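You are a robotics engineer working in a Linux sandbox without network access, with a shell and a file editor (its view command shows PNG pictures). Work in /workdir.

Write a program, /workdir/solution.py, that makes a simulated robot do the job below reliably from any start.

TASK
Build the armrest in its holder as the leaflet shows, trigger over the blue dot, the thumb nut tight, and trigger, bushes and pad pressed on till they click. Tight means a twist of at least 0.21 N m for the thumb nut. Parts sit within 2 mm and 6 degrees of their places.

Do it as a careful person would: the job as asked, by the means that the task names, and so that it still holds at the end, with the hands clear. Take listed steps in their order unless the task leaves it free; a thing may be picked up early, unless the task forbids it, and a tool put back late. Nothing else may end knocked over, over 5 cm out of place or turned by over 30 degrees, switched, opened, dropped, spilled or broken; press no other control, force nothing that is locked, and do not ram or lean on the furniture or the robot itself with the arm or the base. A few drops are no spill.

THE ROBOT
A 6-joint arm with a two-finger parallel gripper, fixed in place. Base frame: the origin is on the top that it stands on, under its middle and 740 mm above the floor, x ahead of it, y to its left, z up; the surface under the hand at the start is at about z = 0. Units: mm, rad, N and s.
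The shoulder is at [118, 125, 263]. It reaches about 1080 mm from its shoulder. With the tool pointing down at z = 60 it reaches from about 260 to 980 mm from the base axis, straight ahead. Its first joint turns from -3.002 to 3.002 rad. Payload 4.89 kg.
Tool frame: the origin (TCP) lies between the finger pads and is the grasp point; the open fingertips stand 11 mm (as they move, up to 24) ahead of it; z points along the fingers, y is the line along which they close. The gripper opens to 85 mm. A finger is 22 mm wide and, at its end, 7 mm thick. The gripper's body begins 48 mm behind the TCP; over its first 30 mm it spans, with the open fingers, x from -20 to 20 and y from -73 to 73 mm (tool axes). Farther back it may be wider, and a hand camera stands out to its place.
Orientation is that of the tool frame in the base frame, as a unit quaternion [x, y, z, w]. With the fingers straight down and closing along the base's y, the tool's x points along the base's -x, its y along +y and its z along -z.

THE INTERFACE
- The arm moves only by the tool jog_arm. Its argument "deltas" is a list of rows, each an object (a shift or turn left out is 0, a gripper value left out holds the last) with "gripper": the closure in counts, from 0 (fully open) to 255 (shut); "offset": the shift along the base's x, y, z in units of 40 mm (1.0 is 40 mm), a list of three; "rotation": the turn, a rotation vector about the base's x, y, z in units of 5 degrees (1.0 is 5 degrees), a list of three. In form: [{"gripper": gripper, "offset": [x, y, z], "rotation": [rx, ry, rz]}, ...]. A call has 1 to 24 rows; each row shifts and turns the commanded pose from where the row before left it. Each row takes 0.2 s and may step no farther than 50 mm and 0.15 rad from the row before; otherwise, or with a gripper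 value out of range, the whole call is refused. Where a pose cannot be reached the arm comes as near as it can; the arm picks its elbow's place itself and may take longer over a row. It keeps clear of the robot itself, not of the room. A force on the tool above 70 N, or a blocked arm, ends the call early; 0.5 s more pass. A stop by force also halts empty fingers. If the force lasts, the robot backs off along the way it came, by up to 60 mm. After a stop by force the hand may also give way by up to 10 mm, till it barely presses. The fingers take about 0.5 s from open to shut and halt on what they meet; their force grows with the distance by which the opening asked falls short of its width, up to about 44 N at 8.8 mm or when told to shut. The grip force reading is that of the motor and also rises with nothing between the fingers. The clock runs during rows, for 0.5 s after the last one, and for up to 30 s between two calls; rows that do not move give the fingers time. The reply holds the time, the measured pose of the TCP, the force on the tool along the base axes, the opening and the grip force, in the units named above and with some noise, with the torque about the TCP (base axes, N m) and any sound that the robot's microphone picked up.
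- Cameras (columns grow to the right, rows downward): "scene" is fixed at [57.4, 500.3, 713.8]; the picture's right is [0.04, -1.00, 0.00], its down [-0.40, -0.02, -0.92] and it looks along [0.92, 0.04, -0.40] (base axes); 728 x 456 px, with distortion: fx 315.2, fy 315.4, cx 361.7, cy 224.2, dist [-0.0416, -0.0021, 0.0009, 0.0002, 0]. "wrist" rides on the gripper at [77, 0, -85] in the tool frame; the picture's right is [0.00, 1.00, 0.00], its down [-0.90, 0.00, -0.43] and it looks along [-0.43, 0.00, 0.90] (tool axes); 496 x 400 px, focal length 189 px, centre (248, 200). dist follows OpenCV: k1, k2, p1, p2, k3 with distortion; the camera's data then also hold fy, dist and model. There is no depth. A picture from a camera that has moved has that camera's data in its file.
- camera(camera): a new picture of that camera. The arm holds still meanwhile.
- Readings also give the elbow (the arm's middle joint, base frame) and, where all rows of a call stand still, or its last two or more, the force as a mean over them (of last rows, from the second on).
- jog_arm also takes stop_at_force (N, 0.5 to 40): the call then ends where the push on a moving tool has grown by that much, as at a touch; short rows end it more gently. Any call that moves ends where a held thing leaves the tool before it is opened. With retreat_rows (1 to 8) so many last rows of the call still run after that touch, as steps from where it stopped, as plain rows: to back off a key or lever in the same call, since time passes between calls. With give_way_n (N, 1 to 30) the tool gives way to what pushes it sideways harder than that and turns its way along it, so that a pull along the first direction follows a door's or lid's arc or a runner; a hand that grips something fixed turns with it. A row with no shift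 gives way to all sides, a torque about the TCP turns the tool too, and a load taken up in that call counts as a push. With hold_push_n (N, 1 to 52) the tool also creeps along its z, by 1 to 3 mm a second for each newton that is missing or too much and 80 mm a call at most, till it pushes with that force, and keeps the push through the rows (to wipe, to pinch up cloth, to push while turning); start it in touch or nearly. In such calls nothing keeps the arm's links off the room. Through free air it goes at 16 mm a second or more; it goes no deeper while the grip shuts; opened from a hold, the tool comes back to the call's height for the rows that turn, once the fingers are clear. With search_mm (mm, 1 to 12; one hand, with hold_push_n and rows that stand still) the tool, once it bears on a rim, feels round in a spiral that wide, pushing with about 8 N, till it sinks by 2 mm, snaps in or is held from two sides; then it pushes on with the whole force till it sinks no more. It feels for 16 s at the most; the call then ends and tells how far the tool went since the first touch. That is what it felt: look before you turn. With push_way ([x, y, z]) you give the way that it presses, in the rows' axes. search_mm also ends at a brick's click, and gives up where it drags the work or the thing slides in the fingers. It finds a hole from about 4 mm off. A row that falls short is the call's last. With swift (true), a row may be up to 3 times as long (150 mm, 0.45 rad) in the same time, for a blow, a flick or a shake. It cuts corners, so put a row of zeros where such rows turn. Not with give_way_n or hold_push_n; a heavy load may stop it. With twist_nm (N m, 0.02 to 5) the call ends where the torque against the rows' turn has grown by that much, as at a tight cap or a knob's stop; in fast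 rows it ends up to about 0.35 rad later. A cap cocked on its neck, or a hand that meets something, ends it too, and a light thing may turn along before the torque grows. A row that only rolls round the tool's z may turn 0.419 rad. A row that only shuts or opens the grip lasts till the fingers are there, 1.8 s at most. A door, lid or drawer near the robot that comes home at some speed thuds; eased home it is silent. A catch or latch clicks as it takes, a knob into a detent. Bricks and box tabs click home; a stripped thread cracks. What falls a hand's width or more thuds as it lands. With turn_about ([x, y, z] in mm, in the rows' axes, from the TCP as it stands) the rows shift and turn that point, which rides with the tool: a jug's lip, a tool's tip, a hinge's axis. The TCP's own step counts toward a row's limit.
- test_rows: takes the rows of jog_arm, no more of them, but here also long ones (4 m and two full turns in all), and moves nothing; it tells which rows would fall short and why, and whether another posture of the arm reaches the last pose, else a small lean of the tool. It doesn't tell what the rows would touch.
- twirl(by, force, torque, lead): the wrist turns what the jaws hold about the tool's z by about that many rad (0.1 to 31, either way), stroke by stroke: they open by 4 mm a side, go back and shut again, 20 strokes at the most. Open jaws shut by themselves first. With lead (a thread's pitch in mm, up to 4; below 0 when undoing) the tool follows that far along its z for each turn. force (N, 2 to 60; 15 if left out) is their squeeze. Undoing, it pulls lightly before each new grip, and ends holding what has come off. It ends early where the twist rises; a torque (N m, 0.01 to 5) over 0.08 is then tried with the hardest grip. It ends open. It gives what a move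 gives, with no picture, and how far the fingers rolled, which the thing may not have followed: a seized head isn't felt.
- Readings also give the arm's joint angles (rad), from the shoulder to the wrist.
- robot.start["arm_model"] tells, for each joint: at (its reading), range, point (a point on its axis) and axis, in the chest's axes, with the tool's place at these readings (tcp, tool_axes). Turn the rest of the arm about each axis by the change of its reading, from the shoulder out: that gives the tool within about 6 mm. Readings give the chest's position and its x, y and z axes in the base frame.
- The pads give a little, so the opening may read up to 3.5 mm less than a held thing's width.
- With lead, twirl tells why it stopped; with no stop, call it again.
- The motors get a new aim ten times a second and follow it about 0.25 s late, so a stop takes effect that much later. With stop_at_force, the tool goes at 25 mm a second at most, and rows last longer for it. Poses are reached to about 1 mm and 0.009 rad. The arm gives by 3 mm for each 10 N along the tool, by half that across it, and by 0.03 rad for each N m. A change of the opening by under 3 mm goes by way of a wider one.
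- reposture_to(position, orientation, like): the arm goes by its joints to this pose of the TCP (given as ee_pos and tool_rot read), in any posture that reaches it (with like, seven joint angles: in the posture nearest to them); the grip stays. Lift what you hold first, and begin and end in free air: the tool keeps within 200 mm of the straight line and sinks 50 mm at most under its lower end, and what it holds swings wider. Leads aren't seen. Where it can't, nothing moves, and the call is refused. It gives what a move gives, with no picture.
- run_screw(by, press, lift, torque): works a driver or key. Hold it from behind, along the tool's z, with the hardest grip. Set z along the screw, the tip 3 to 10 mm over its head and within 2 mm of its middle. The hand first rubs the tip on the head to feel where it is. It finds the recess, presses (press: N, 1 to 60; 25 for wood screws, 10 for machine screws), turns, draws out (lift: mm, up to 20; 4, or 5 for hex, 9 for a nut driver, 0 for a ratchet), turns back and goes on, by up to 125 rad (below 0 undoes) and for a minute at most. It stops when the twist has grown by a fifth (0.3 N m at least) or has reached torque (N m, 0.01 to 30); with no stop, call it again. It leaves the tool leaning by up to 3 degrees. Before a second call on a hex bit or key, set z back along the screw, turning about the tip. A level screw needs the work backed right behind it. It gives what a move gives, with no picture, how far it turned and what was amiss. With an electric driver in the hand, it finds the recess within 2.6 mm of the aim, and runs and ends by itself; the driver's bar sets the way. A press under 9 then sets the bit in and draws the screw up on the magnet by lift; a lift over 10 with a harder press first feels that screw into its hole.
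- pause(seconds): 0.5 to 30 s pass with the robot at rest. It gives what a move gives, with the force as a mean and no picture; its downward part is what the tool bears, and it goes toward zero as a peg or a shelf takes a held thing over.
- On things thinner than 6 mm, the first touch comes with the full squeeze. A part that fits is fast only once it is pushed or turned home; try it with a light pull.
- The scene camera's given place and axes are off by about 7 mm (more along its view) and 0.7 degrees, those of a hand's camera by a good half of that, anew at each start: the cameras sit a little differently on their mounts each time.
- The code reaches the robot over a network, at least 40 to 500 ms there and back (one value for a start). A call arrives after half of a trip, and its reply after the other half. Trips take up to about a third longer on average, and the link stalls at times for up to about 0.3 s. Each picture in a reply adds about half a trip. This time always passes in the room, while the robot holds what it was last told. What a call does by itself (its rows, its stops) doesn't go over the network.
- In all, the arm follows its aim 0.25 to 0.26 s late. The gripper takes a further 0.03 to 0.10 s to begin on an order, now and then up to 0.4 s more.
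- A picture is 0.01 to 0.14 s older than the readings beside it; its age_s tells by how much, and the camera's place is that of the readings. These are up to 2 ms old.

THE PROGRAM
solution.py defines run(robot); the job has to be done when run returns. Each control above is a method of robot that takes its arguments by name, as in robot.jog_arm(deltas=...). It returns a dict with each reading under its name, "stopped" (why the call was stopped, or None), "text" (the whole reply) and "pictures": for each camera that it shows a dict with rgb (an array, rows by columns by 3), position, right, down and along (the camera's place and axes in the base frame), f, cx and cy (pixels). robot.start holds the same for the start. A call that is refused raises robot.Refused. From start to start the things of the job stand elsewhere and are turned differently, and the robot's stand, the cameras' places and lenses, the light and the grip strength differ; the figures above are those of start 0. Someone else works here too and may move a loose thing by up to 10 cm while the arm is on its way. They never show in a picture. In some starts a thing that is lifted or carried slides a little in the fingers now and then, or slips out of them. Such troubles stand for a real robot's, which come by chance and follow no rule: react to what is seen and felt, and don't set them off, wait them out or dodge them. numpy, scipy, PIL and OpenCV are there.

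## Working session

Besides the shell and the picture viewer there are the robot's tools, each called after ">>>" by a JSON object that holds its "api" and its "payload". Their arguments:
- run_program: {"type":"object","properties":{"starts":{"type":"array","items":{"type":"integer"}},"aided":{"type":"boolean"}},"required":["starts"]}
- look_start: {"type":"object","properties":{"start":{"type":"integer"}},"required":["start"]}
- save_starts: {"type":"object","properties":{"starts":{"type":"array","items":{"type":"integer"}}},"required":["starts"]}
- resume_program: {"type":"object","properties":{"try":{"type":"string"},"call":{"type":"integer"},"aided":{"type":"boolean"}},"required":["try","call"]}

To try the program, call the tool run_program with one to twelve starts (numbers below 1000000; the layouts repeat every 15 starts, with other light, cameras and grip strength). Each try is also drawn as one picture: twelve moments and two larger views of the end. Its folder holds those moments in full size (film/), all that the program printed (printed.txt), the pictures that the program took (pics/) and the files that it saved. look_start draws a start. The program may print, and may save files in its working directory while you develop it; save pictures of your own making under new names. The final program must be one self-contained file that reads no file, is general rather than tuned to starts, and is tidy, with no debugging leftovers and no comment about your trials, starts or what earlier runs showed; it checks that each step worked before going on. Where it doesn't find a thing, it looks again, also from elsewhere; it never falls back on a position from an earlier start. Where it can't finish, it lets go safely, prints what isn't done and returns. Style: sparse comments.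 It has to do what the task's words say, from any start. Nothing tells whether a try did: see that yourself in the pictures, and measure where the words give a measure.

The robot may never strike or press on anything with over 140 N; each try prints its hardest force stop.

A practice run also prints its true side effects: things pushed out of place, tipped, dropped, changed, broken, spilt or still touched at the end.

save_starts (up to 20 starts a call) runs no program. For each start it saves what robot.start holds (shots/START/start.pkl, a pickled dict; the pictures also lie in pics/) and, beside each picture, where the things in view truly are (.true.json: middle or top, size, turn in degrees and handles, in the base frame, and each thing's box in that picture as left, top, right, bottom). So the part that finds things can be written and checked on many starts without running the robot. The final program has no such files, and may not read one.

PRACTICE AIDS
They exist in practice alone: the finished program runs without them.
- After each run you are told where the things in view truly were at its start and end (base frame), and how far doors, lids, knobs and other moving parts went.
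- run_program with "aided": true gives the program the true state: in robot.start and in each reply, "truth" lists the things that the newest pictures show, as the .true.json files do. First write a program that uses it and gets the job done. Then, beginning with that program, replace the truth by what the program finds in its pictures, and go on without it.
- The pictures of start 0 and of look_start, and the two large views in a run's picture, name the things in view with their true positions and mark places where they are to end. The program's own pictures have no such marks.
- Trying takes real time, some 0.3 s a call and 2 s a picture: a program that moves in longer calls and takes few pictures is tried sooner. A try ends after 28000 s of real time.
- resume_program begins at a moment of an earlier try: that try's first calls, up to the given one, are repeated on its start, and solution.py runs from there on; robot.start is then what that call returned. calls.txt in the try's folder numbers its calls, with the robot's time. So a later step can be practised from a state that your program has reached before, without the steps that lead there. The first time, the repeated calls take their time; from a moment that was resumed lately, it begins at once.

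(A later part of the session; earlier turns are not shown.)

```bash
cd /workdir && cat src/h_worker.py src/i_job.py
```

```text
# ---------------------------------------------------------------- looking and handling

TALLEST_PART = 135.0
LIKELY, SURE = 0.45, 0.72
SURVEY_ORDER = [CARTON, TIN, PAD, SLEEVE, HOLDER, PLATE, COLUMN, RING, BUSH, BUSH, NUT, TRIGGER, PLUNGER, PLUNGER, WASHER]


class Worker:
    def __init__(self, robot):
        self.robot, self.arm = robot, Arm(robot)
        self.room, self.lens = Room(), Lens()
        self.load = self.plan = None
        self.lost_at = {}

    def go(self, goal):
        path = plan_path(self.room, self.arm.tool, goal, self.arm.width, self.load)
        if path is None:
            raise Setback("there is no clear way for the arm")
        if not self.arm.run(self.arm.rows_through(path)):
            self.check_grip()
            raise Setback("the arm was stopped on its way: " + self.arm.stopped)
        self.check_grip()

    def rise(self, height):
        q = raised(self.arm.tool, height)
        if self.arm.place[2] < height and q is not None:
            self.go(arm_chain(q)[0])

    def look(self):
        return View(self.arm.picture(), self.lens, self.arm.width)

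    def look_from(self, tools):
        views = []
        for tool in tools:
            try:
                self.go(tool)
            except Setback:
                if self.arm.stopped:
                    self.arm.relax()
                continue
            views.append(self.look())
            self.watch(views[-1:], BYSTANDERS)
        return views

    def look_around(self, target, distance, count):
        if self.arm.counts:
            self.open_wide()
        views = []
        for _ in range(2):
            rays = [unit(view.eye - target) for view in views]
            views += self.look_from(plan_views(self.room, self.arm.tool, target, distance, count - len(views),
                                               self.arm.width, rays))
            if len(views) == count:
                break
            distance += 60
        if len(views) < 2:
            raise Setback("there is no room to look")
        return views

    def open_wide(self):
        for back in (0, 20, 45):
            tool = backed(self.arm.tool, back)
            if self.room.hand_gap(tool[None], WIDE)[0] > 6:
                self.arm.counts = 0
                self.arm.move(tool, step=20)
                return

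    def tour(self, points, height, farthest, count, inset=-50.0):
        room = self.room
        return self.look_from(plan_survey(room, self.arm.tool, points, height, farthest, count, self.arm.width, inset))

    def overview(self):
        """Finds the table and the walls from high up."""
        arm, room, first = self.arm, self.room, self.robot.start["pictures"]
        views = [View(first["wrist"], self.lens, arm.width), View(first["scene"], Lens(), None)]
        room.table, room.unknown_below = Table(views), 270.0
        spots = room.table.grid(40.0)
        awkward = np.abs(norm(spots - SHOULDER * X) - 560) + 2 * np.maximum(0, 280 - room.table.inset(spots))
        arm.shift(Z * max(0, 330 - arm.place[2]))
        arm.shift(spots[awkward.argmin()] + 400 * Z - arm.place)
        views.append(self.look())
        room.table = Table(views)
        room.walls = room.table.walls(views)
        high = views[2:] + self.tour(room.table.grid(50.0), 580, 1300, 4, inset=110.0)
        room.table = Table(high if len(high) > 2 else views)
        room.walls = room.table.walls(high if len(high) > 2 else views)
        return high

    def clutter(self, views):
        """The places on the table that no picture shows to be bare."""
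        room = self.room
        spots = room.table.grid(20.0)
        spots = spots[(room.table.inset(spots) > 70) & (norm(spots) < 1200)]
        seen = [seen_at(view, ndimage.binary_erosion(view.green, np.ones((7, 7))), spots) for view in views]
        spots = spots[~np.any([green & shown for green, shown in seen], 0)]
        for thing in room.things + [room.stand]:
            spots = spots[thing.distance(spots + Z * (70 if thing is room.stand else 1)) > 15]
        return spots

    def survey(self):
        """Finds all that stands on the table, and learns how the hand camera really sits."""
        room, doubtful = self.room, []

        def enter(finder, kind):
            thing, merit = finder.search(kind)
            if merit > LIKELY:
                room.things.append(thing)
                finder.explain(thing)
                if merit < SURE and kind in PARTS:
                    doubtful.append(thing)

        views = self.overview()
        enter(Finder(views, room), LEAFLET)
        room.unknown_below = TALLEST_PART
        low = self.tour(self.clutter(views), 265, 560, 11)
        views += low
        for kind in BOARDS:
            enter(Finder(views, room), kind)
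            fit(room.loose(BOARDS), views, (10, 6, 4, 3, 2, 2), LEVEL, room.things, self.lens)
        self.watch(low, BYSTANDERS)
        finder = Finder(views, room)
        for kind in SURVEY_ORDER:
            enter(finder, kind)
        holder = room.one(HOLDER) or self.seek(HOLDER)
        room.unknown_below = 0.0
        close = self.look_around(holder.middle, 190, 4)
        fit([holder] + room.loose(BOARDS), views + close, (5, 3, 2, 2), LEVEL, room.things, self.lens)
        self.watch(close, PARTS)
        for thing in doubtful:
            if not self.recognise(thing, self.look_at(thing)):
                room.things.remove(thing)
        return close

    def watch(self, views, kinds, skip=None):
        """Keeps the places of loose things up to date with what new pictures show of them."""
        room = self.room
        for thing in room.loose(kinds):
            near = [view for view in views if norm(view.eye - thing.middle) < min(650, 25 * thing.shape.radius)]
            found, total = edge_tally(thing, near, room.things)
            if thing is skip or total < 25 or found > 0.55 * total:
                continue
            first = thing.pose
            if len(near) > 1 and thing.kind in PARTS:
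                fit_lying(thing, near, reaches_for(thing, near), room.things)
            else:
                fit([thing], near, (8, 5, 3, 2), LEVEL, room.things)
            if edge_support(thing, near, room.things) > max(0.4, found / total + 0.05):
                continue
            thing.pose = first
            if found < 0.2 * total:
                moved, merit = Finder(near, room, [thing]).search(thing.kind, thing.middle, 130, 3)
                if merit > SURE + 0.1:
                    thing.pose = moved.pose

    def look_at(self, thing, count=2):
        return self.look_around(thing.middle, 115 + 0.6 * thing.shape.radius, count)

    def recognise(self, thing, views):
        """Fits a thing to close pictures, however it lies there, and tells whether it is in them."""
        finder, kind = Finder(views, self.room, [thing]), thing.kind
        found = [finder.judge(kind, thing.pose), finder.search(kind, thing.middle, 15 + 0.3 * kind.shape.radius, 4)]
        if max(merit for _, merit in found) < SURE + 0.1:
            found.append(finder.search(kind, thing.middle, 140))
        best, merit = max(found, key=lambda entry: entry[1])
        if merit > SURE:
            thing.pose = best.pose
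        return merit > SURE

    def study(self, thing):
        """Takes close pictures of a loose part to learn its exact pose, and returns them."""
        for _ in range(3):
            last = thing.middle
            views = self.look_at(thing)
            self.watch(views, PARTS, thing)
            if not self.recognise(thing, views):
                self.lose(thing, last)
                break
            if norm(thing.middle - last) < 30:
                return views
        raise Setback(f"the {thing.kind.name} is not where it was")

    def lose(self, thing, place):
        self.room.things.remove(thing)
        self.lost_at[thing.kind] = place * [1, 1, 0]

    def seek(self, kind):
        """Looks for a thing where it was last, then round there, then all over the table."""
        room, place = self.room, self.lost_at.pop(kind, None)
        floor = min(TALLEST_PART, 25 + 2 * kind.shape.radius)
        spots = room.table.grid(40.0)
        rounds = [(spots[norm(spots) < 1200], 14)]
        if place is not None:
            rounds = [(None, 3), (spots[norm(spots - place) < 300], 6)] + rounds
        for points, count in rounds:
            self.rise(floor + 90)
            room.unknown_below = floor
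            try:
                views = self.look_around(place, floor + 190, count) if points is None else self.tour(points, 265, 560, count)
            finally:
                room.unknown_below = 0.0
            finder = Finder(views, room)
            for _ in range(3):
                thing, merit = finder.search(kind)
                if merit < LIKELY:
                    break
                room.things.append(thing)
                if self.recognise(thing, self.look_at(thing)):
                    return thing
                room.things.remove(thing)
                finder.explain(thing)
        raise Setback(f"the {kind.name} is not to be found")

    def take(self, thing, plan, views):
        """Grips a part, after a last look at it, and lifts it."""
        arm, room, grip = self.arm, self.room, plan.grip
        thing.pose = plan.start
        self.go(backed(thing.pose @ grip.pose, 35))
        arm.open_to(plan.opening)
        view = self.look()
        found, total = edge_tally(thing, [view], room.things)
        if total > 25 and found < 0.15 * total:
            raise Setback(f"the {thing.kind.name} has moved")
        fit([thing], views + [view], (2.5, 2), stiffness([2, 2, 0.1], [0.1, 0.1, 2]), room.things)
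        tool = thing.pose @ grip.pose
        arm.move(backed(tool, 30), rest=1)
        arm.move(backed(tool, 2), step=5, stop_at_force=6)
        if norm(arm.place - tool[:3, 3]) > 4.5:
            arm.move(backed(tool, 35), step=12)
            raise Setback(f"the fingers met something on the way to the {thing.kind.name}")
        arm.settle(tool)
        if np.ptp(thing.corners[:, 2]) < 5 and room.hand_gap(tool[None], grip.width, [thing])[0] < 1.5:
            arm.open_to(grip.width + 6)
            arm.rest(4, hold_push_n=4)
        held = grip.squared(inverse(arm.tool) @ thing.pose)
        arm.open_to(0)
        arm.rest(2)
        if not -4.5 < arm.width - grip.width < 2.5:
            arm.open_to(plan.opening)
            arm.move(backed(tool, 35), step=12)
            raise Setback(f"the fingers missed the {thing.kind.name}")
        self.load, self.plan = (thing, held), plan
        arm.shift(25 * Z, step=8, stop_at_force=20)
        self.check_grip()

    def check_grip(self):
        if self.load:
            thing, held = self.load
            thing.pose = self.arm.tool @ held
            if "left the tool" in (self.arm.stopped or "") or self.arm.width < 0.5 * self.plan.grip.width:
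                self.load = None
                self.lose(thing, thing.middle)
                raise Setback(f"the {thing.kind.name} slipped out of the fingers")

    def check_load(self):
        """Sees how the part now sits between the fingers; it may have slid down or swung."""
        self.check_grip()
        (thing, held), view = self.load, self.look()
        closing = view.tool[:3, 1]
        across = unit(np.cross(closing, Z))
        axes = np.column_stack([across, closing, np.cross(across, closing)])
        first, found = view.tool @ held, []
        pivot = apply(first, self.plan.grip.point)

        def attempt(slide, swing, shifts, turns):
            thing.pose = shifted(turned(first, closing * swing * DEG, pivot), -Z * slide)
            fit([thing], [view], (4, 3, 2), stiffness(shifts, turns, axes), self.room.things)
            doubt = 0.06 * (shifts[2] > 1) + 0.003 * abs(slide) + 0.002 * abs(swing)
            found.append((edge_support(thing, [view], self.room.things) - doubt, thing.pose))

        attempt(0, 0, [0.3, 0.1, 0.3], [0.2, 1, 0.3])
        for slide in (-4, 3, 7, 11, 16):
            attempt(slide, 0, [0.3, 0.1, 3], [0.2, 1, 0.3])
        if max(merit for merit, _ in found) < 0.36:
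            for slide, swing in itertools.product((0, 6, 13), (-50, -35, -22, -12, -5, 5, 12, 22, 35, 50)):
                attempt(slide, swing, [2, 0.1, 3], [0.2, 5, 0.3])
        thing.pose = max(found, key=lambda entry: entry[0])[1]
        self.load = thing, inverse(view.tool) @ thing.pose
        return view

    def carry(self, goal):
        """Brings the held part to a pose, and returns a picture of it there."""
        for _ in range(3):
            self.go(goal @ inverse(self.load[1]))
            view = self.check_load()
            if norm((self.load[0].corners - apply(goal, self.load[0].shape.corners))[:, :2]).max() < 8:
                break
        return view

    def let_go(self):
        arm, (thing, held) = self.arm, self.load
        arm.relax()
        thing.pose, self.load = arm.tool @ held, None
        arm.open_to(self.plan.release)
        arm.move(backed(arm.tool, 35), step=12)

    def put_down(self, goal):
        self.carry(shifted(goal, HOVER * Z))
        self.arm.move(shifted(goal, 12 * Z) @ inverse(self.load[1]), rest=1)
        self.arm.shift(-15 * Z, step=3, stop_at_force=4)
        self.check_grip()
        thing = self.load[0]
        self.let_go()
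        thing.moves += 1

    def set_aside(self, thing, views=None, depth=0):
        """Puts a part down in the open, or works toward that; tells whether anything could be done."""
        views = views or self.study(thing)
        plan = plan_aside(self.room, thing)
        if plan is None:
            return self.clear_way(thing, thing.middle, lambda room: plan_aside(room, thing), depth) or self.drag(thing)
        self.take(thing, plan, views)
        self.put_down(plan.goal)
        return True

    def drag(self, thing):
        arm, ends = self.arm, plan_drag(self.room, thing)
        if ends:
            arm.open_to(0)
            self.go(shifted(ends[0], 20 * Z))
            arm.move(shifted(ends[0], -4 * Z), step=3, stop_at_force=2)
            arm.move(ends[1], step=5, stop_at_force=25)
            thing.pose = shifted(thing.pose, 0.5 * (arm.place - ends[0][:3, 3]) * [1, 1, 0])
            arm.shift(45 * Z, step=12)
        return bool(ends)

    def clear_way(self, thing, place, planner, depth=0):
        """Sets aside the part near this place without which there would be a plan, if there is one."""
        near = [other for other in self.room.loose() if other is not thing and other.distance(place[None], 200.0) < 130]
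        near.sort(key=lambda other: other.distance(place[None], 200.0)[0])
        for gone in [[other] for other in near] + [near] if near and depth < 2 else []:
            if planner(self.room.changed(without=gone)):
                return self.set_aside(gone[0], depth=depth + 1)
        return False


# ---------------------------------------------------------------- the job

# Where a part goes on its base; the height over its seat at which it meets its hole or pin; the height
# from which it may be left to drop; the force that presses it home, if it clicks.
Seat = collections.namedtuple("Seat", "kind base x z entry drop press")
LEAFLET_STEPS = [
    Seat(COLUMN, HOLDER, 0, 8, 32, 0, 0),
    Seat(SLEEVE, HOLDER, 0, 57, 71, 0, 0),
    Seat(TRIGGER, SLEEVE, WINDOW_X, 53, 34, 0, 12),
    Seat(PLUNGER, SLEEVE, -PLUNGER_X, 78.3, 8.7, 5, 0),
    Seat(PLUNGER, SLEEVE, PLUNGER_X, 78.3, 8.7, 5, 0),
    Seat(RING, SLEEVE, 0, 87, 25, 8, 0),
    Seat(PLATE, SLEEVE, 0, 91, 21, 3, 0),
    Seat(WASHER, SLEEVE, 0, 98, 14, 6, 0),
    Seat(NUT, SLEEVE, 0, 106.7, 5.3, 0, 0),
    Seat(BUSH, PLATE, -PIN_X, 7, 11, 0, 20),
    Seat(BUSH, PLATE, PIN_X, 7, 11, 0, 20),
    Seat(PAD, PLATE, 0, 12, 11, 0, 25),
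]
NUT_SEATED, THREAD_LEAD, TIGHT = 100.5, 1.25, 0.3
WOBBLE = stiffness([1.5, 1.5, 0.2], [0.4, 0.4, 1.5])


class Job(Worker):
    def __init__(self, robot):
        super().__init__(robot)
        self.to_do = list(LEAFLET_STEPS)
        self.dot_seen = False

    def place_of(self, seat):
        """The pose of a part in its seat; as it will be, if its base is not built in yet."""
        base = self.room.one(seat.base)
        if seat.base is HOLDER or base and base.built_in:
            return base.pose @ pose([seat.x, 0, seat.z])
        return self.place_of(next(s for s in LEAFLET_STEPS if s.kind is seat.base)) @ pose([seat.x, 0, seat.z])

    def find_dot(self, views):
        """Turns the holder's x toward the blue dot, if the pictures show it."""
        holder = self.room.one(HOLDER)
        blue = Evidence("blue", views, [np.zeros_like(view.green) for view in views])
        spot = at_height(circle(4, DOT_X, count=8), HOLDER_PLATE_TOP)
        ways = [holder.pose, holder.pose @ HALF_TURN]
        scores = [blue.at(apply(T, spot)).mean() for T in ways]
        covered = any(thing.distance(apply(T, spot)).min() < 10 for thing in self.room.loose([TRIGGER]) for T in ways)
        if abs(scores[0] - scores[1]) > 0.3 and not covered:
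            holder.pose, self.dot_seen = ways[np.argmax(scores)], True

    def clear_site(self):
        """Sets aside the parts that the growing armrest would stand over or put out of reach."""
        room, holder = self.room, self.room.one(HOLDER)
        kinds = [seat.kind for seat in self.to_do]
        for thing in sorted(room.loose(kinds[1:]), key=lambda thing: norm(thing.middle - holder.middle)):
            earlier = self.to_do[:kinds.index(thing.kind)]
            if thing not in room.things or thing.distance(holder.middle[None], 300.0)[0] > 220 or thing.moves > 1:
                continue
            ghosts = [Thing(seat.kind, self.place_of(seat)) for seat in earlier if seat.kind in (COLUMN, SLEEVE, PLATE)]
            later = room.changed(without=room.loose([seat.kind for seat in earlier]), adding=ghosts)
            above = np.concatenate([apply(thing.pose, SKINS[thing.kind]) + Z * z for z in range(10, 170, 12)])
            under = any(ghost.distance(above).min() < 8 for ghost in ghosts)
            then, now = None if under else plan_aside(later, thing), plan_aside(room, thing)
            if then is None and (now or not plan_drag(later, thing)) or then and now and then.cost > now.cost + 2.5:
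                self.set_aside(thing)

    def plan_build(self, room, thing, seat):
        lifts, twins = np.unique(np.linspace(0, seat.drop, 3)), seat.kind.twins
        goals = [shifted(T, lift * Z) for lift in lifts for T in self.place_of(seat) @ twins]
        grips = [grip for grip in GRIPS[seat.kind] if grip.exact]
        return plan_move(room, thing, grips, goals, np.repeat(0.12 * lifts, len(twins)), seat.entry + HOVER)

    def follow(self, base, views):
        """The armrest has some play in its holder: refits the base, and moves what is built with it."""
        room, before = self.room, base.pose
        if base.kind is not HOLDER:
            fit([base], views, (4, 3, 2), WOBBLE, room.things)
            if edge_support(base, views, room.things) < 0.35:
                base.pose = before
            for thing in room.things:
                if thing.built_in and thing is not base:
                    thing.pose = base.pose @ inverse(before) @ thing.pose

    def height(self, seat):
        """How far the held part is over its seat."""
        self.check_grip()
        return self.load[0].middle[2] - apply(self.place_of(seat), seat.kind.shape.middle)[2]

    def feel_in(self, seat, target):
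        """Lowers the held part to this height over its seat, feeling for the hole if it meets a rim."""
        arm, down = self.arm, [0, 0, -1]
        enough = seat.drop + 2.5
        for push in (8, 14, None):
            arm.shift(-Z * (self.height(seat) - target + (0 if target else 2)), step=4, stop_at_force=4)
            if enough < self.height(seat) < seat.entry - 3:
                self.check_load()
            if self.height(seat) < enough:
                return True
            if self.height(seat) > seat.entry + 3 or push is None:
                return False
            arm.rest(2, hold_push_n=max(push, seat.press), search_mm=3, push_way=down)
            if self.height(seat) < enough:
                return True
            arm.relax()

    def insert(self, seat):
        arm, base = self.arm, self.room.one(seat.base)
        relative = inverse(self.place_of(seat)) @ self.plan.goal
        target = round((apply(relative, seat.kind.shape.middle) - seat.kind.shape.middle)[2], 1)

        def over(height):
            return shifted(self.place_of(seat) @ relative, (height - target) * Z)

        for _ in range(3):
            self.follow(base, [self.carry(over(seat.entry + HOVER))])
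            arm.move(over(seat.entry + 9) @ inverse(self.load[1]), step=10, rest=1)
            self.follow(base, [self.check_load()])
            arm.settle(over(seat.entry + 5) @ inverse(self.load[1]))
            if self.feel_in(seat, target):
                return
            arm.relax()
            arm.shift(Z * (seat.entry + HOVER - self.height(seat)), step=10)
        raise Setback(f"the {seat.kind.name} does not go into its place")

    def press_home(self, seat, clicks):
        for force in (seat.press, 1.5 * seat.press):
            if self.arm.clicks > clicks:
                break
            self.arm.rest(5, hold_push_n=force, push_way=[0, 0, -1])

    def tighten(self, seat):
        """Runs the nut down its thread till it takes the full twist."""
        arm, (thing, _) = self.arm, self.load
        arm.relax()
        self.load = None
        for _ in range(6):
            arm.note(self.robot.twirl(by=18, force=15, torque=TIGHT, lead=THREAD_LEAD))
            if arm.stopped:
                break
        reason, arm.counts = arm.stopped, counts_for(arm.width)
        thing.pose = self.place_of(seat._replace(z=NUT_SEATED))
        arm.shift(35 * Z, step=12)
        return reason

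    def sits(self, thing, seat):
        """Looks whether a part is in its seat."""
        room, kind = self.room, seat.kind
        views = self.look_around(apply(self.place_of(seat), kind.shape.middle), 125 + 0.6 * kind.shape.radius, 2)
        self.follow(room.one(seat.base), views)
        thing.pose = wanted = self.place_of(seat)
        fit([thing], views, (4, 3, 2), stiffness([3, 3, 3], [1.5, 1.5, 5]), room.things)
        support = edge_support(thing, views, room.things)
        off = thing.middle - apply(wanted, kind.shape.middle)
        turn_off = angle_between(thing.up, wanted[:3, 2]) if kind.symmetry == 0 else norm(turn_of(thing.pose[:3, :3] @ wanted[:3, :3].T))
        self.last_check = support, off, turn_off / DEG
        return support > 0.33 and norm(off[:2]) < 2.5 and abs(off[2]) < 1.8 and turn_off < 5 * DEG

    def try_step(self, seat):
        """One go at a step of the leaflet. It may only bring the part nearer; tells whether the step is done."""
        room, holder, kind = self.room, self.room.one(HOLDER), seat.kind
        for lost in list(self.lost_at):
            self.seek(lost)
        if kind is SLEEVE and not self.dot_seen:
            self.find_dot(self.look_at(holder, 4))
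            if not self.dot_seen:
                self.set_aside(min(room.loose(), key=lambda thing: norm(thing.middle - holder.middle)))
                return False
        if kind in (COLUMN, SLEEVE, PLATE):
            self.clear_site()
        thing = min(room.loose([kind]) or [self.seek(kind)], key=lambda thing: norm(thing.middle - holder.middle))
        views = self.study(thing)
        plan = self.plan_build(room, thing, seat)
        if plan is None:
            place = self.place_of(seat)[:3, 3]
            if not (thing.moves and self.clear_way(thing, place, lambda room: self.plan_build(room, thing, seat))
                    or self.set_aside(thing, views)):
                raise Setback(f"the hand cannot get at the {kind.name}")
            return False
        self.take(thing, plan, views)
        clicks = self.arm.clicks
        self.insert(seat)
        if seat.press:
            self.press_home(seat, clicks)
        if kind is NUT:
            self.tighten(seat)
            seat = seat._replace(z=NUT_SEATED)
        else:
            self.let_go()
        thing.built_in = self.sits(thing, seat)
        return thing.built_in

    def recover(self):
        """Frees the hand after a setback: what it holds is put down in the open, or else where it is."""
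        arm, room = self.arm, self.room
        arm.relax()
        if self.load:
            thing, held = self.load
            grip = copy.copy(self.plan.grip)
            grip.pose = inverse(held)
            try:
                goals, extra = resting_goals(room, thing, thing.kind.rests[:1])
                costs = reach_costs(thing.kind, [grip], goals, 25.0)[:, 0] + extra
                costs = crowding_costs(room, thing, grip, goals, costs, 25.0)[0]
                self.put_down(goals[costs.argmin()])
            except Setback:
                if self.load:
                    arm.shift(-Z * arm.place[2], step=5, stop_at_force=4)
                    self.let_go()

    def build(self):
        self.find_dot(self.survey())
        while self.to_do:
            self.do_step(self.to_do[0])
            self.to_do.pop(0)

    def do_step(self, seat):
        trouble = f"the {seat.kind.name} does not sit right"
        for _ in range(10):
            try:
                if self.try_step(seat):
                    return
            except Setback as setback:
                trouble = str(setback)
                self.recover()
        raise Setback(trouble)


def run(robot):
    job = Job(robot)
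    try:
        job.build()
        print("The armrest is built.")
    except Setback as setback:
        print(f"Stopped: {setback}. Not built in:", ", ".join(seat.kind.name for seat in job.to_do))
    try:
        job.rise(300)
    except Setback:
        pass
```

```bash
cd /workdir && cat src/c_arm.py src/d_vision.py
```

```text
# ---------------------------------------------------------------- the arm and its hand

SHOULDER = np.array([60.0, 0.0, 263.0])
UPPER_ARM, FOREARM, SIDE_STEP, WRIST_LINK, HAND_LENGTH = 425.0, 392.0, 134.0, 100.0, 242.0
JOINT_LOW = np.array([-2.3, -1.2, 0.13, -0.9, 0.35, -2.95])
JOINT_HIGH = np.array([2.3, 1.9, 2.84, 4.4, 2.79, 2.95])
DOWN = np.diag([-1.0, 1.0, -1.0])
CAMERA_MOUNT = pose([77, 0, -85], turn(Z * 90 * DEG) @ turn(-X * 25.5 * DEG))
OPENINGS = ([0, 60, 120, 170, 200, 215, 235, 255], [85.0, 65.2, 45.0, 27.9, 18.0, 13.1, 6.2, 0.0])
WIDE = 85.0


def spin(axis, angles):
    """Rotation matrices about one base axis, for an array of angles."""
    i, j = (axis + 1) % 3, (axis + 2) % 3
    R = np.zeros(np.shape(angles) + (3, 3))
    R[..., axis, axis] = 1
    R[..., i, i] = R[..., j, j] = np.cos(angles)
    R[..., j, i] = np.sin(angles)
    R[..., i, j] = -np.sin(angles)
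    return R


def joints_for(T):
    """Joint angles for one or many tool poses, elbow up; NaN where out of reach."""
    R = T[..., :3, :3]
    w = T[..., :3, 3] - HAND_LENGTH * R[..., 2] - SHOULDER
    with np.errstate(invalid="ignore"):
        reach = np.sqrt(w[..., 0] ** 2 + w[..., 1] ** 2 - SIDE_STEP ** 2)
        pan = np.arctan2(w[..., 1], w[..., 0]) - np.arctan2(SIDE_STEP, reach)
        M = spin(2, -pan) @ R
        sway = np.arcsin(np.clip(-M[..., 1, 2], -1, 1))
        pitch = np.arctan2(-M[..., 0, 2], -M[..., 2, 2])
        N = np.swapaxes(spin(1, pitch) @ spin(0, -sway) @ DOWN, -1, -2) @ M
        u, v = reach - WRIST_LINK * np.cos(pitch), w[..., 2] + WRIST_LINK * np.sin(pitch)
        elbow = np.arccos((u * u + v * v - UPPER_ARM ** 2 - FOREARM ** 2) / (2 * UPPER_ARM * FOREARM))
    lift = np.arctan2(u, v) - np.arctan2(FOREARM * np.sin(elbow), UPPER_ARM + FOREARM * np.cos(elbow))
    return np.stack([pan, lift, elbow, lift + elbow - pitch, sway + np.pi / 2,
                     np.arctan2(N[..., 1, 0], N[..., 0, 0])], -1)


def allowed(q):
    pitch = q[..., 1] + q[..., 2] - q[..., 3]
    return ((q > JOINT_LOW) & (q < JOINT_HIGH)).all(-1) & (pitch > -1.6) & (pitch < 1.0)


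def arm_chain(q):
    """The tool pose and the elbow, forearm end, wrist corner and wrist centre, for joint angles."""
    pan, lift, bend, wrist, sway, roll = np.moveaxis(q, -1, 0)
    pitch, zero = lift + bend - wrist, np.zeros_like(pan)
    elbow = UPPER_ARM * np.stack([np.sin(lift), zero, np.cos(lift)], -1)
    end = elbow + FOREARM * np.stack([np.sin(lift + bend), zero, np.cos(lift + bend)], -1)
    corner = end + SIDE_STEP * Y
    centre = corner + WRIST_LINK * np.stack([np.cos(pitch), zero, -np.sin(pitch)], -1)
    base = spin(2, pan)
    places = np.stack([elbow, end, corner, centre], -2) @ np.swapaxes(base, -1, -2) + SHOULDER
    T = np.zeros(pan.shape + (4, 4))
    T[..., :3, :3] = base @ spin(1, pitch) @ spin(0, np.pi / 2 - sway) @ DOWN @ spin(2, roll)
    T[..., :3, 3] = places[..., 3, :] + HAND_LENGTH * T[..., :3, 2]
    T[..., 3, 3] = 1
    return T, places


def arm_balls(q):
    """Balls that cover the forearm and the wrist."""
    elbow, end, corner, centre = np.moveaxis(arm_chain(q)[1], -2, 0)
    centres = [elbow + (end - elbow) * t for t in np.linspace(0, 1, 9)]
    centres += [end + (corner - end) * t for t in (-0.15, 0.35, 0.7, 1.0)]
    centres += [corner + (centre - corner) * t for t in (-0.2, 0.5)] + [elbow + corner - end]
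    return np.stack(centres, -2), np.array([66] + [50] * 8 + [52, 48, 48, 52] + [50, 48, 70], float)


def fingertip(width):
    """How far the fingertips stand ahead of the TCP."""
    return np.sqrt(57.5 ** 2 - (width / 2 - 5.7) ** 2) - 33.4


def finger_joints(width):
    """The inner knuckle, the outer knuckle and the driver's end of one finger, as (y, z)."""
    tip = fingertip(width)
    swing = np.arctan2(tip + 33.4, width / 2 - 5.7) - np.arctan2(44, 37)
    driver = [30.6 + 31.5 * np.cos(swing) + 3.7 * np.sin(swing), -83.5 + 31.5 * np.sin(swing) - 3.7 * np.cos(swing)]
    return np.array([[width / 2 + 7.5, tip - 44.5], [width / 2 + 25.5, tip - 51], driver])


def hand_balls(width):
    """Balls that cover the hand, in the tool frame, and a flag for those of the pads."""
    half, tip = width / 2, fingertip(width)
    inner, outer, driver = finger_joints(width)
    pad = [(x, half + y, tip, 0) for x in (-11, -5.5, 0, 5.5, 11) for y in (0, 7.5)]
    pad += [(x, half + 3.75, tip - z, 3.75) for x in (-7.4, -2.5, 2.5, 7.4) for z in (3.75, 9, 15, 21, 27, 34)]
    finger = [(x, half + y, tip - z, 4) for x in (-3.7, 3.7) for y, z in [(7.5, 8), (9, 15), (10, 23), (10.5, 32)]]
    for t in np.linspace(0, 1, 5):
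        finger += [(x * (8 + 4.5 * min(1, 3 * t)), *(inner + t * ([13.2, -77.5] - inner)), 7) for x in (-1, 0, 1)]
        finger += [(x, *(outer + t * (driver - outer)), 7.5) for x in (-6.5, 6.5)]
    finger += [(0, *((inner + outer) / 2), 8), (0, *((driver + [30.6, -83.5]) / 2), 12)]
    body = [(x, y, -57, 9) for x in (-8, 8) for y in (-12, 0, 12)] + [(0, y, -76, 24) for y in (-14, 14)]
    body += [(0, 0, z, 41) for z in (-112, -135)] + [(0, 0, z, 44) for z in (-165, -195, -225, -255)]
    body += [(83, 0, -95, 27), (55, 0, -112, 11)] + [(-41, y, z, 17) for y in (-14, 14) for z in (-86, -112)]
    one_side = np.array(pad + finger)
    balls = np.vstack([one_side, one_side * [1, -1, 1, 1], body])
    is_pad = np.arange(len(one_side)) < len(pad)
    return balls[:, :3], balls[:, 3], np.concatenate([is_pad, is_pad, np.zeros(len(body), bool)])


def hand_outlines(width):
    """Corner sets of the convex pieces of the hand that its camera sees."""
    half, tip = width / 2, fingertip(width)
    inner, outer, driver = finger_joints(width)

    def link(ends):
        return np.array([[s * x, y, z] for (cy, cz), x in ends for y, z in circle(6, cy, cz, 8) for s in (-1, 1)])

    pieces = [np.array(list(itertools.product((-11, 11), (half, half + 7.5), (tip - 37.5, tip)))),
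              np.array([[x, half + y, tip - z] for x in (-7.5, 7.5) for y, z in [(7, 2), (11, 2), (15, 25), (7, 42)]]),
              link([(inner, 14), (inner + 0.25 * ([13.2, -77.5] - inner), 19.5), ((13.2, -77.5), 19.5)]),
              link([(outer, 13.5), (driver, 13.5)]), link([(inner, 8), (outer, 8), (driver, 8)])]
    body = np.array([[12, -18, -48], [12, 18, -48], [12, -32, -62], [12, 32, -62], [30, -35, -85], [30, 35, -85]])
    return pieces + [p * [1, -1, 1] for p in pieces] + [body]


def counts_for(width):
    return int(round(np.interp(width, OPENINGS[1][::-1], OPENINGS[0][::-1])))


class Arm:
    """Moves the robot and keeps its newest readings, in the frame of the hand camera's data."""

    def __init__(self, robot):
        self.robot = robot
        self.counts = 0
        self.offsets = []
        self.offset = np.zeros(3)
        self.clicks = 0
        self.note(robot.start)

    def note(self, reply):
        self.reply = reply
        self.tool = pose(reply["ee_pos"] + self.offset, Rotation.from_quat(reply["tool_rot"]).as_matrix())
        self.force, self.torque = np.array(reply.get("mean force", reply["ft_force"])), np.array(reply["torque"])
        self.width = reply["width"]
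        self.stopped = reply["stopped"] or ("out of reach" if "out of reach" in reply["text"] else None)
        heard = reply["text"].partition("heard:")[2].partition("\n")[0]
        self.clicks += heard.count("snap") + heard.count("click")
        return reply

    @property
    def place(self):
        return self.tool[:3, 3]

    @property
    def joints(self):
        return joints_for(self.tool)

    def picture(self):
        picture = self.robot.camera(camera="wrist")["pictures"]["wrist"]
        stated = np.array(picture["position"]) - self.tool[:3, :3] @ CAMERA_MOUNT[:3, 3]
        self.offsets.append(stated - self.reply["ee_pos"])
        self.offset = np.median(self.offsets, 0)
        self.tool[:3, 3] = self.reply["ee_pos"] + self.offset
        return picture

    def row(self, shift=(0, 0, 0), rotation=(0, 0, 0)):
        return {"gripper": self.counts, "offset": [float(v) / 40 for v in shift],
                "rotation": [float(v) / (5 * DEG) for v in rotation]}

    def rows_through(self, poses, step=45.0, angle=0.14):
        rows = []
        for a, b in zip([self.tool] + list(poses), poses):
            shift, rotation = b[:3, 3] - a[:3, 3], turn_of(b[:3, :3] @ a[:3, :3].T)
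            count = int(np.ceil(max(norm(shift) / step, norm(rotation) / angle, 1e-3)))
            rows += [self.row(shift / count, rotation / count)] * count
        return rows

    def run(self, rows, **options):
        """Runs the rows and tells whether all of them ran."""
        for i in range(0, len(rows), 24):
            self.note(self.robot.jog_arm(deltas=rows[i:i + 24], **options))
            if self.stopped:
                return False
        return True

    def move(self, goal, step=45.0, rest=0, **options):
        return self.run(self.rows_through([goal], step) + [self.row()] * rest, **options)

    def shift(self, offset, step=45.0, rest=0, **options):
        return self.move(shifted(self.tool, offset), step, rest, **options)

    def rest(self, rows=3, **options):
        return self.run([self.row()] * rows, **options)

    def settle(self, goal):
        """Creeps up to a pose. Each move ends a little at random, so later steps are damped more."""
        for gain in (1.0, 0.5, 0.35):
            shift, rotation = goal[:3, 3] - self.place, turn_of(goal[:3, :3] @ self.tool[:3, :3].T)
            gain = 1.0 if norm(shift) > 2.5 else gain
            self.run([self.row(gain * shift, gain * rotation)] + [self.row()] * (gain == 1))

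    def relax(self):
        """Gives way till nothing presses on the tool."""
        for _ in range(3):
            push = np.where(np.abs(self.force) > [1.5, 1.5, 2.5], self.force, 0) * [0.15, 0.15, 0.33]
            push[2] = max(push[2], 0)
            if not push.any():
                break
            self.run([self.row(push), self.row(), self.row()])

    def open_to(self, width):
        self.counts = counts_for(width)
        self.rest(1)


# ---------------------------------------------------------------- pictures and edge fitting

COLOURS = ["table", "wood", "brass", "orange", "blue", "black", "dark", "steel", "white"]


class Lens:
    """What has been learnt about the hand camera: its true place on the mount, and its colours."""

    def __init__(self):
        self.correction = np.eye(4)
        self.table_tint = None


def relative_tints(rgb, free, lens):
    """Greenness, warmth and brightness of each pixel on a log scale, less those of the green table."""
    red, green, blue = np.moveaxis(np.log(rgb + 4), -1, 0)
    tints = np.stack([green - (red + blue) / 2, red - blue, (red + green + blue) / 3], -1)
    some = tints[::2, ::2][free[::2, ::2]]
    some = some[(some[:, 0] > 0.075) & (np.abs(some[:, 1]) < 0.3) & (some[:, 2] > 4.2)]
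    tint = lens.table_tint
    if tint is None:
        counts, greens, warms = np.histogram2d(some[:, 0], some[:, 1], (20, 30), [(0.07, 0.27), (-0.3, 0.3)])
        i, j = np.unravel_index(ndimage.gaussian_filter(counts, 1).argmax(), counts.shape)
        tint = np.array([greens[i] + 0.005, warms[j] + 0.01, 5.1])
    alike = some[(np.abs(some[:, :2] - tint[:2]) < [0.03, 0.07]).all(1)]
    if len(alike) > 1500:
        tint = lens.table_tint = np.append(np.median(alike[:, :2], 0), np.percentile(alike[:, 2], 65))
    return (tints - tint).astype(np.float32)


def colours_of(tints):
    """Each pixel's index in COLOURS."""
    green, warm, bright = np.moveaxis(tints, -1, 0)
    yellow = green - 0.2 * warm
    tests = {"blue": (warm < -0.3) & (bright > -1.6), "black": bright < -1.6,
             "brass": (warm > 0.15) & (green > 0.02) & (yellow > -0.085), "orange": (warm > 0.6) & (yellow < -0.225),
             "wood": warm > 0.24, "dark": (bright < -0.75) & (green < -0.04), "table": green > -0.04,
             "white": (bright > 0.1) & (warm > 0.035), "steel": True}
    return np.select(list(tests.values()), [COLOURS.index(name) for name in tests]).astype(np.uint8)


def is_table(tints):
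    green, warm, bright = np.moveaxis(tints, -1, 0)
    return (np.abs(green) < 0.04) & (np.abs(warm) < 0.11) & (bright > -0.7) & (bright < 0.45)


class View:
    def __init__(self, picture, lens, width):
        self.rgb, self.f, self.lens = picture["rgb"], picture["f"], lens
        self.centre = np.array([picture["cx"], picture["cy"]]) - 0.5
        self.size = np.array(self.rgb.shape[1::-1])
        axes = np.column_stack([picture["right"], picture["down"], picture["along"]])
        self.stated = pose(picture["position"], Rotation.from_matrix(axes).as_matrix())
        self.distortion = picture.get("dist")
        self.smooth = cv2.GaussianBlur(self.rgb.astype(np.float32), (0, 0), 0.6)
        self.hand = np.zeros(self.rgb.shape[:2], np.uint8)
        if width is not None:
            self.cover_hand(width)
        tints = relative_tints(self.smooth, self.hand == 0, lens)
        self.colours, self.green, self.dim = colours_of(tints), is_table(tints), tints[..., 2] < -0.6

    @property
    def camera(self):
        return self.stated @ self.lens.correction

    @property
    def eye(self):
        return self.camera[:3, 3]

    @property
    def tool(self):
        return self.stated @ inverse(CAMERA_MOUNT)

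    def cover_hand(self, width):
        for corners in hand_outlines(width):
            pixels = np.clip(self.project(apply(self.tool, corners)), -2000, 2000)
            cv2.fillConvexPoly(self.hand, cv2.convexHull(np.round(pixels).astype(np.int32)), 1)
        calibrated = self.lens.correction[:3, 3].any()
        self.hand = cv2.dilate(self.hand, np.ones((5, 5) if calibrated else (21, 21), np.uint8))

    def project(self, points):
        local = apply(inverse(self.camera), points)
        flat = np.where(local[..., 2:] > 5, local[..., :2] / np.maximum(local[..., 2:], 5), 50.0)
        if self.distortion is not None:
            r2 = np.minimum(np.sum(flat * flat, -1, keepdims=True), 3)
            flat = flat * (1 + self.distortion[0] * r2 + self.distortion[1] * r2 * r2)
        return self.centre + self.f * flat

    def shows(self, pixels, margin=3):
        inside = ((pixels > margin) & (pixels < self.size - 1 - margin)).all(-1)
        at = np.where(inside[..., None], pixels + 0.5, 0).astype(int)
        return inside & (self.hand[at[..., 1], at[..., 0]] == 0)


def sample(image, pixels):
    grid = pixels.reshape(-1, pixels.shape[-2], 2).astype(np.float32)
    values = cv2.remap(image, grid, None, cv2.INTER_LINEAR, borderMode=cv2.BORDER_REPLICATE)
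    return values.reshape(pixels.shape[:-1] + image.shape[2:])


def in_front(thing, view, others):
    """Those of the other things that may hide some of this one."""
    eye, ray = view.eye, thing.middle - view.eye
    found = []
    for other in others:
        t = np.clip((other.middle - eye) @ ray / (ray @ ray), 0, 1)
        if other is not thing and norm(eye + t * ray - other.middle) < other.shape.radius + thing.shape.radius:
            found.append(other)
    return found


def edge_points(thing, view, others):
    """The thing's edge points that the picture should show: index, place and whether on an outline."""
    eye = view.eye
    index, outline = thing.shape.visible_edges(apply(inverse(thing.pose), eye))
    points = apply(thing.pose, thing.shape.points[index])
    seen = view.shows(view.project(points))
    for other in in_front(thing, view, others) if seen.any() else []:
        seen[seen] = ~other.hides(points[seen], eye)
    return index[seen], points[seen], outline[seen]


def find_edges(thing, view, points, index, reach):
    """Looks across each model edge for an edge in the picture: its place, normal and strength."""
    pixels = view.project(points)
    along = unit(view.project(points + 0.5 * thing.shape.tangents[index] @ thing.pose[:3, :3].T) - pixels)
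    across = along[:, ::-1] * [1, -1]
    steps = np.arange(-reach - 1, reach + 1.01, 0.5)
    line = pixels[:, None] + steps[:, None] * across[:, None]
    profile = sum(sample(view.smooth, line + k * along[:, None]) for k in (-1, 0, 1)) / 3
    slope = norm(profile[:, 2:] - profile[:, :-2]) / np.sqrt(profile.mean((1, 2)) + 10)[:, None]
    before, middle, after, steps = slope[:, :-2], slope[:, 1:-1], slope[:, 2:], steps[2:-2]
    merit = np.minimum(middle, 2.5) * np.exp(-0.5 * (steps / (0.6 * reach)) ** 2)
    merit *= (middle >= after) & (middle > before)
    best = np.arange(len(pixels)), merit.argmax(1)
    a, b, c = before[best], middle[best], after[best]
    offset = steps[best[1]] + np.clip(0.25 * (a - c) / np.minimum(a - 2 * b + c, -1e-6), -0.25, 0.25)
    return pixels + offset[:, None] * across, across, np.clip(b / 1.3 - 0.2, 0, 1) * (merit[best] > 0)


class Match:
    """Edges of one thing as found in one picture."""

    def __init__(self, thing, view, others, reach):
        self.thing, self.view = thing, view
        self.index, points, self.outline = edge_points(thing, view, others)
        self.count = len(points)
        if self.count:
            self.pixels, self.normals, self.strength = find_edges(thing, view, points, self.index, reach)
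            self.share = thing.shape.weights[self.index]

    def misfit(self):
        """Pixel errors, and their slopes by a move of the thing and by one of the camera."""
        points, camera = apply(self.thing.pose, self.thing.shape.points[self.index]), self.view.camera
        local = apply(inverse(camera), points)
        errors = np.sum((self.pixels - self.view.project(points)) * self.normals, 1)
        depth = np.maximum(local[:, 2:], 5)
        pull = np.column_stack([self.normals, -np.sum(self.normals * local[:, :2] / depth, 1)]) * self.view.f / depth
        world = pull @ camera[:3, :3].T
        return (errors, np.hstack([world, np.cross(points - self.thing.middle, world)]),
                -np.hstack([pull, np.cross(local, pull)]))


def stiffness(shifts, turns, axes=np.eye(3)):
    """How firmly a fit keeps to its first guess, from spreads in mm and degrees about these axes."""
    K = np.zeros((6, 6))
    K[:3, :3] = axes @ np.diag(1 / np.square(shifts)) @ axes.T
    K[3:, 3:] = axes @ np.diag(1 / np.square(np.array(turns) * DEG)) @ axes.T
    return K


FREE = stiffness([10, 10, 10], [15, 15, 15])
UNTILTED = stiffness([10, 10, 10], [0.01, 0.01, 15])
LEVEL = stiffness([10, 10, 0.01], [0.01, 0.01, 15])
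FLOORS = np.array([0, HOLDER_PLATE_TOP, BOARD_TOP, PEG_TOP])


def fit(things, views, reaches, prior=FREE, others=(), lens=None):
    """Moves the things till their edges lie on those of the pictures; given a lens, the camera too."""
    first = [(thing.middle, thing.pose[:3, :3]) for thing in things]
    size = 6 * len(things) + 6
    for reach in reaches:
        matches = [[Match(thing, view, others, reach) for view in views] for thing in things]
        for _ in range(2):
            H, g = np.zeros((size, size)), np.zeros(size)
            H[-6:, -6:] = stiffness([2, 2, 2], [0.3, 0.3, 0.3]) * (1 if lens else 1e12)
            for i, thing in enumerate(things):
                own = np.r_[6 * i:6 * i + 6]
                both = np.r_[own, size - 6:size]
                H[np.ix_(own, own)] += prior
                g[own] -= prior @ np.r_[thing.middle - first[i][0], turn_of(thing.pose[:3, :3] @ first[i][1].T)]
                for match in (m for m in matches[i] if m.count):
                    errors, by_thing, by_camera = match.misfit()
                    J = np.hstack([by_thing, by_camera])
                    weights = match.strength * match.share / (1 + (errors / (0.25 * reach)) ** 2)
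                    H[np.ix_(both, both)] += J.T @ (J * weights[:, None])
                    g[both] += J.T @ (errors * weights)
            step = np.linalg.solve(H, g).reshape(-1, 6)
            for thing, change in zip(things, step):
                thing.pose = shifted(turned(thing.pose, change[3:], thing.middle), change[:3])
            if lens:
                lens.correction = lens.correction @ pose(step[-1, :3], turn(step[-1, 3:]))


def edge_tally(thing, views, others):
    """How many of the thing's edge points the pictures bear out, and how many they should show."""
    found = total = 0.0
    for match in (Match(thing, view, others, 2.5) for view in views):
        if match.count:
            found += np.sum(match.share * match.strength * np.exp(-0.5 * (match.misfit()[0] / 0.7) ** 2))
            total += match.share.sum()
    return found, total


def edge_support(thing, views, others):
    found, total = edge_tally(thing, views, others)
    return found / (total + 8)


def laid_flat(kind, T):
    """The nearest pose in which a thing could lie on a level floor, and the height of that floor."""
    twin, rest = max(itertools.product(kind.twins, kind.rests),
                     key=lambda pair: round((T @ pair[0])[2, :3] @ pair[1][2, :3], 6))
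    T = T @ twin
    if kind.symmetry == 0 and abs(rest[2, 2]) < 0.99:
        T = T @ pose(R=turn(Z * (np.arctan2(T[2, 1], T[2, 0]) - np.arctan2(rest[2, 1], rest[2, 0]))))
    T = turned(T, turn_of(turn_between(T[:3, :3] @ rest[2, :3], Z)), apply(T, kind.shape.middle))
    return T, T[2, 3] - rest[2, 3]


def fit_lying(thing, views, reaches, others, doubt=0.04):
    """Fits a loose thing and returns the support. It is taken to lie flat unless a tilt fits clearly better."""
    first, kind = thing.pose, thing.kind
    fit([thing], views, reaches, FREE, others)
    found = [(edge_support(thing, views, others) - doubt, thing.pose)]
    for T in (thing.pose, first):
        thing.pose = laid_flat(kind, T)[0]
        fit([thing], views, reaches[-3:], UNTILTED, others)
        gaps = FLOORS - laid_flat(kind, thing.pose)[1]
        if np.abs(gaps).min() < 3:
            thing.pose = shifted(thing.pose, Z * gaps[np.abs(gaps).argmin()])
            fit([thing], views, reaches[-1:], LEVEL, others)
        found.append((edge_support(thing, views, others), thing.pose))
        if found[-1][0] > max(0.5, found[0][0]):
            break
    support, thing.pose = max(found, key=lambda entry: entry[0])
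    return support
```

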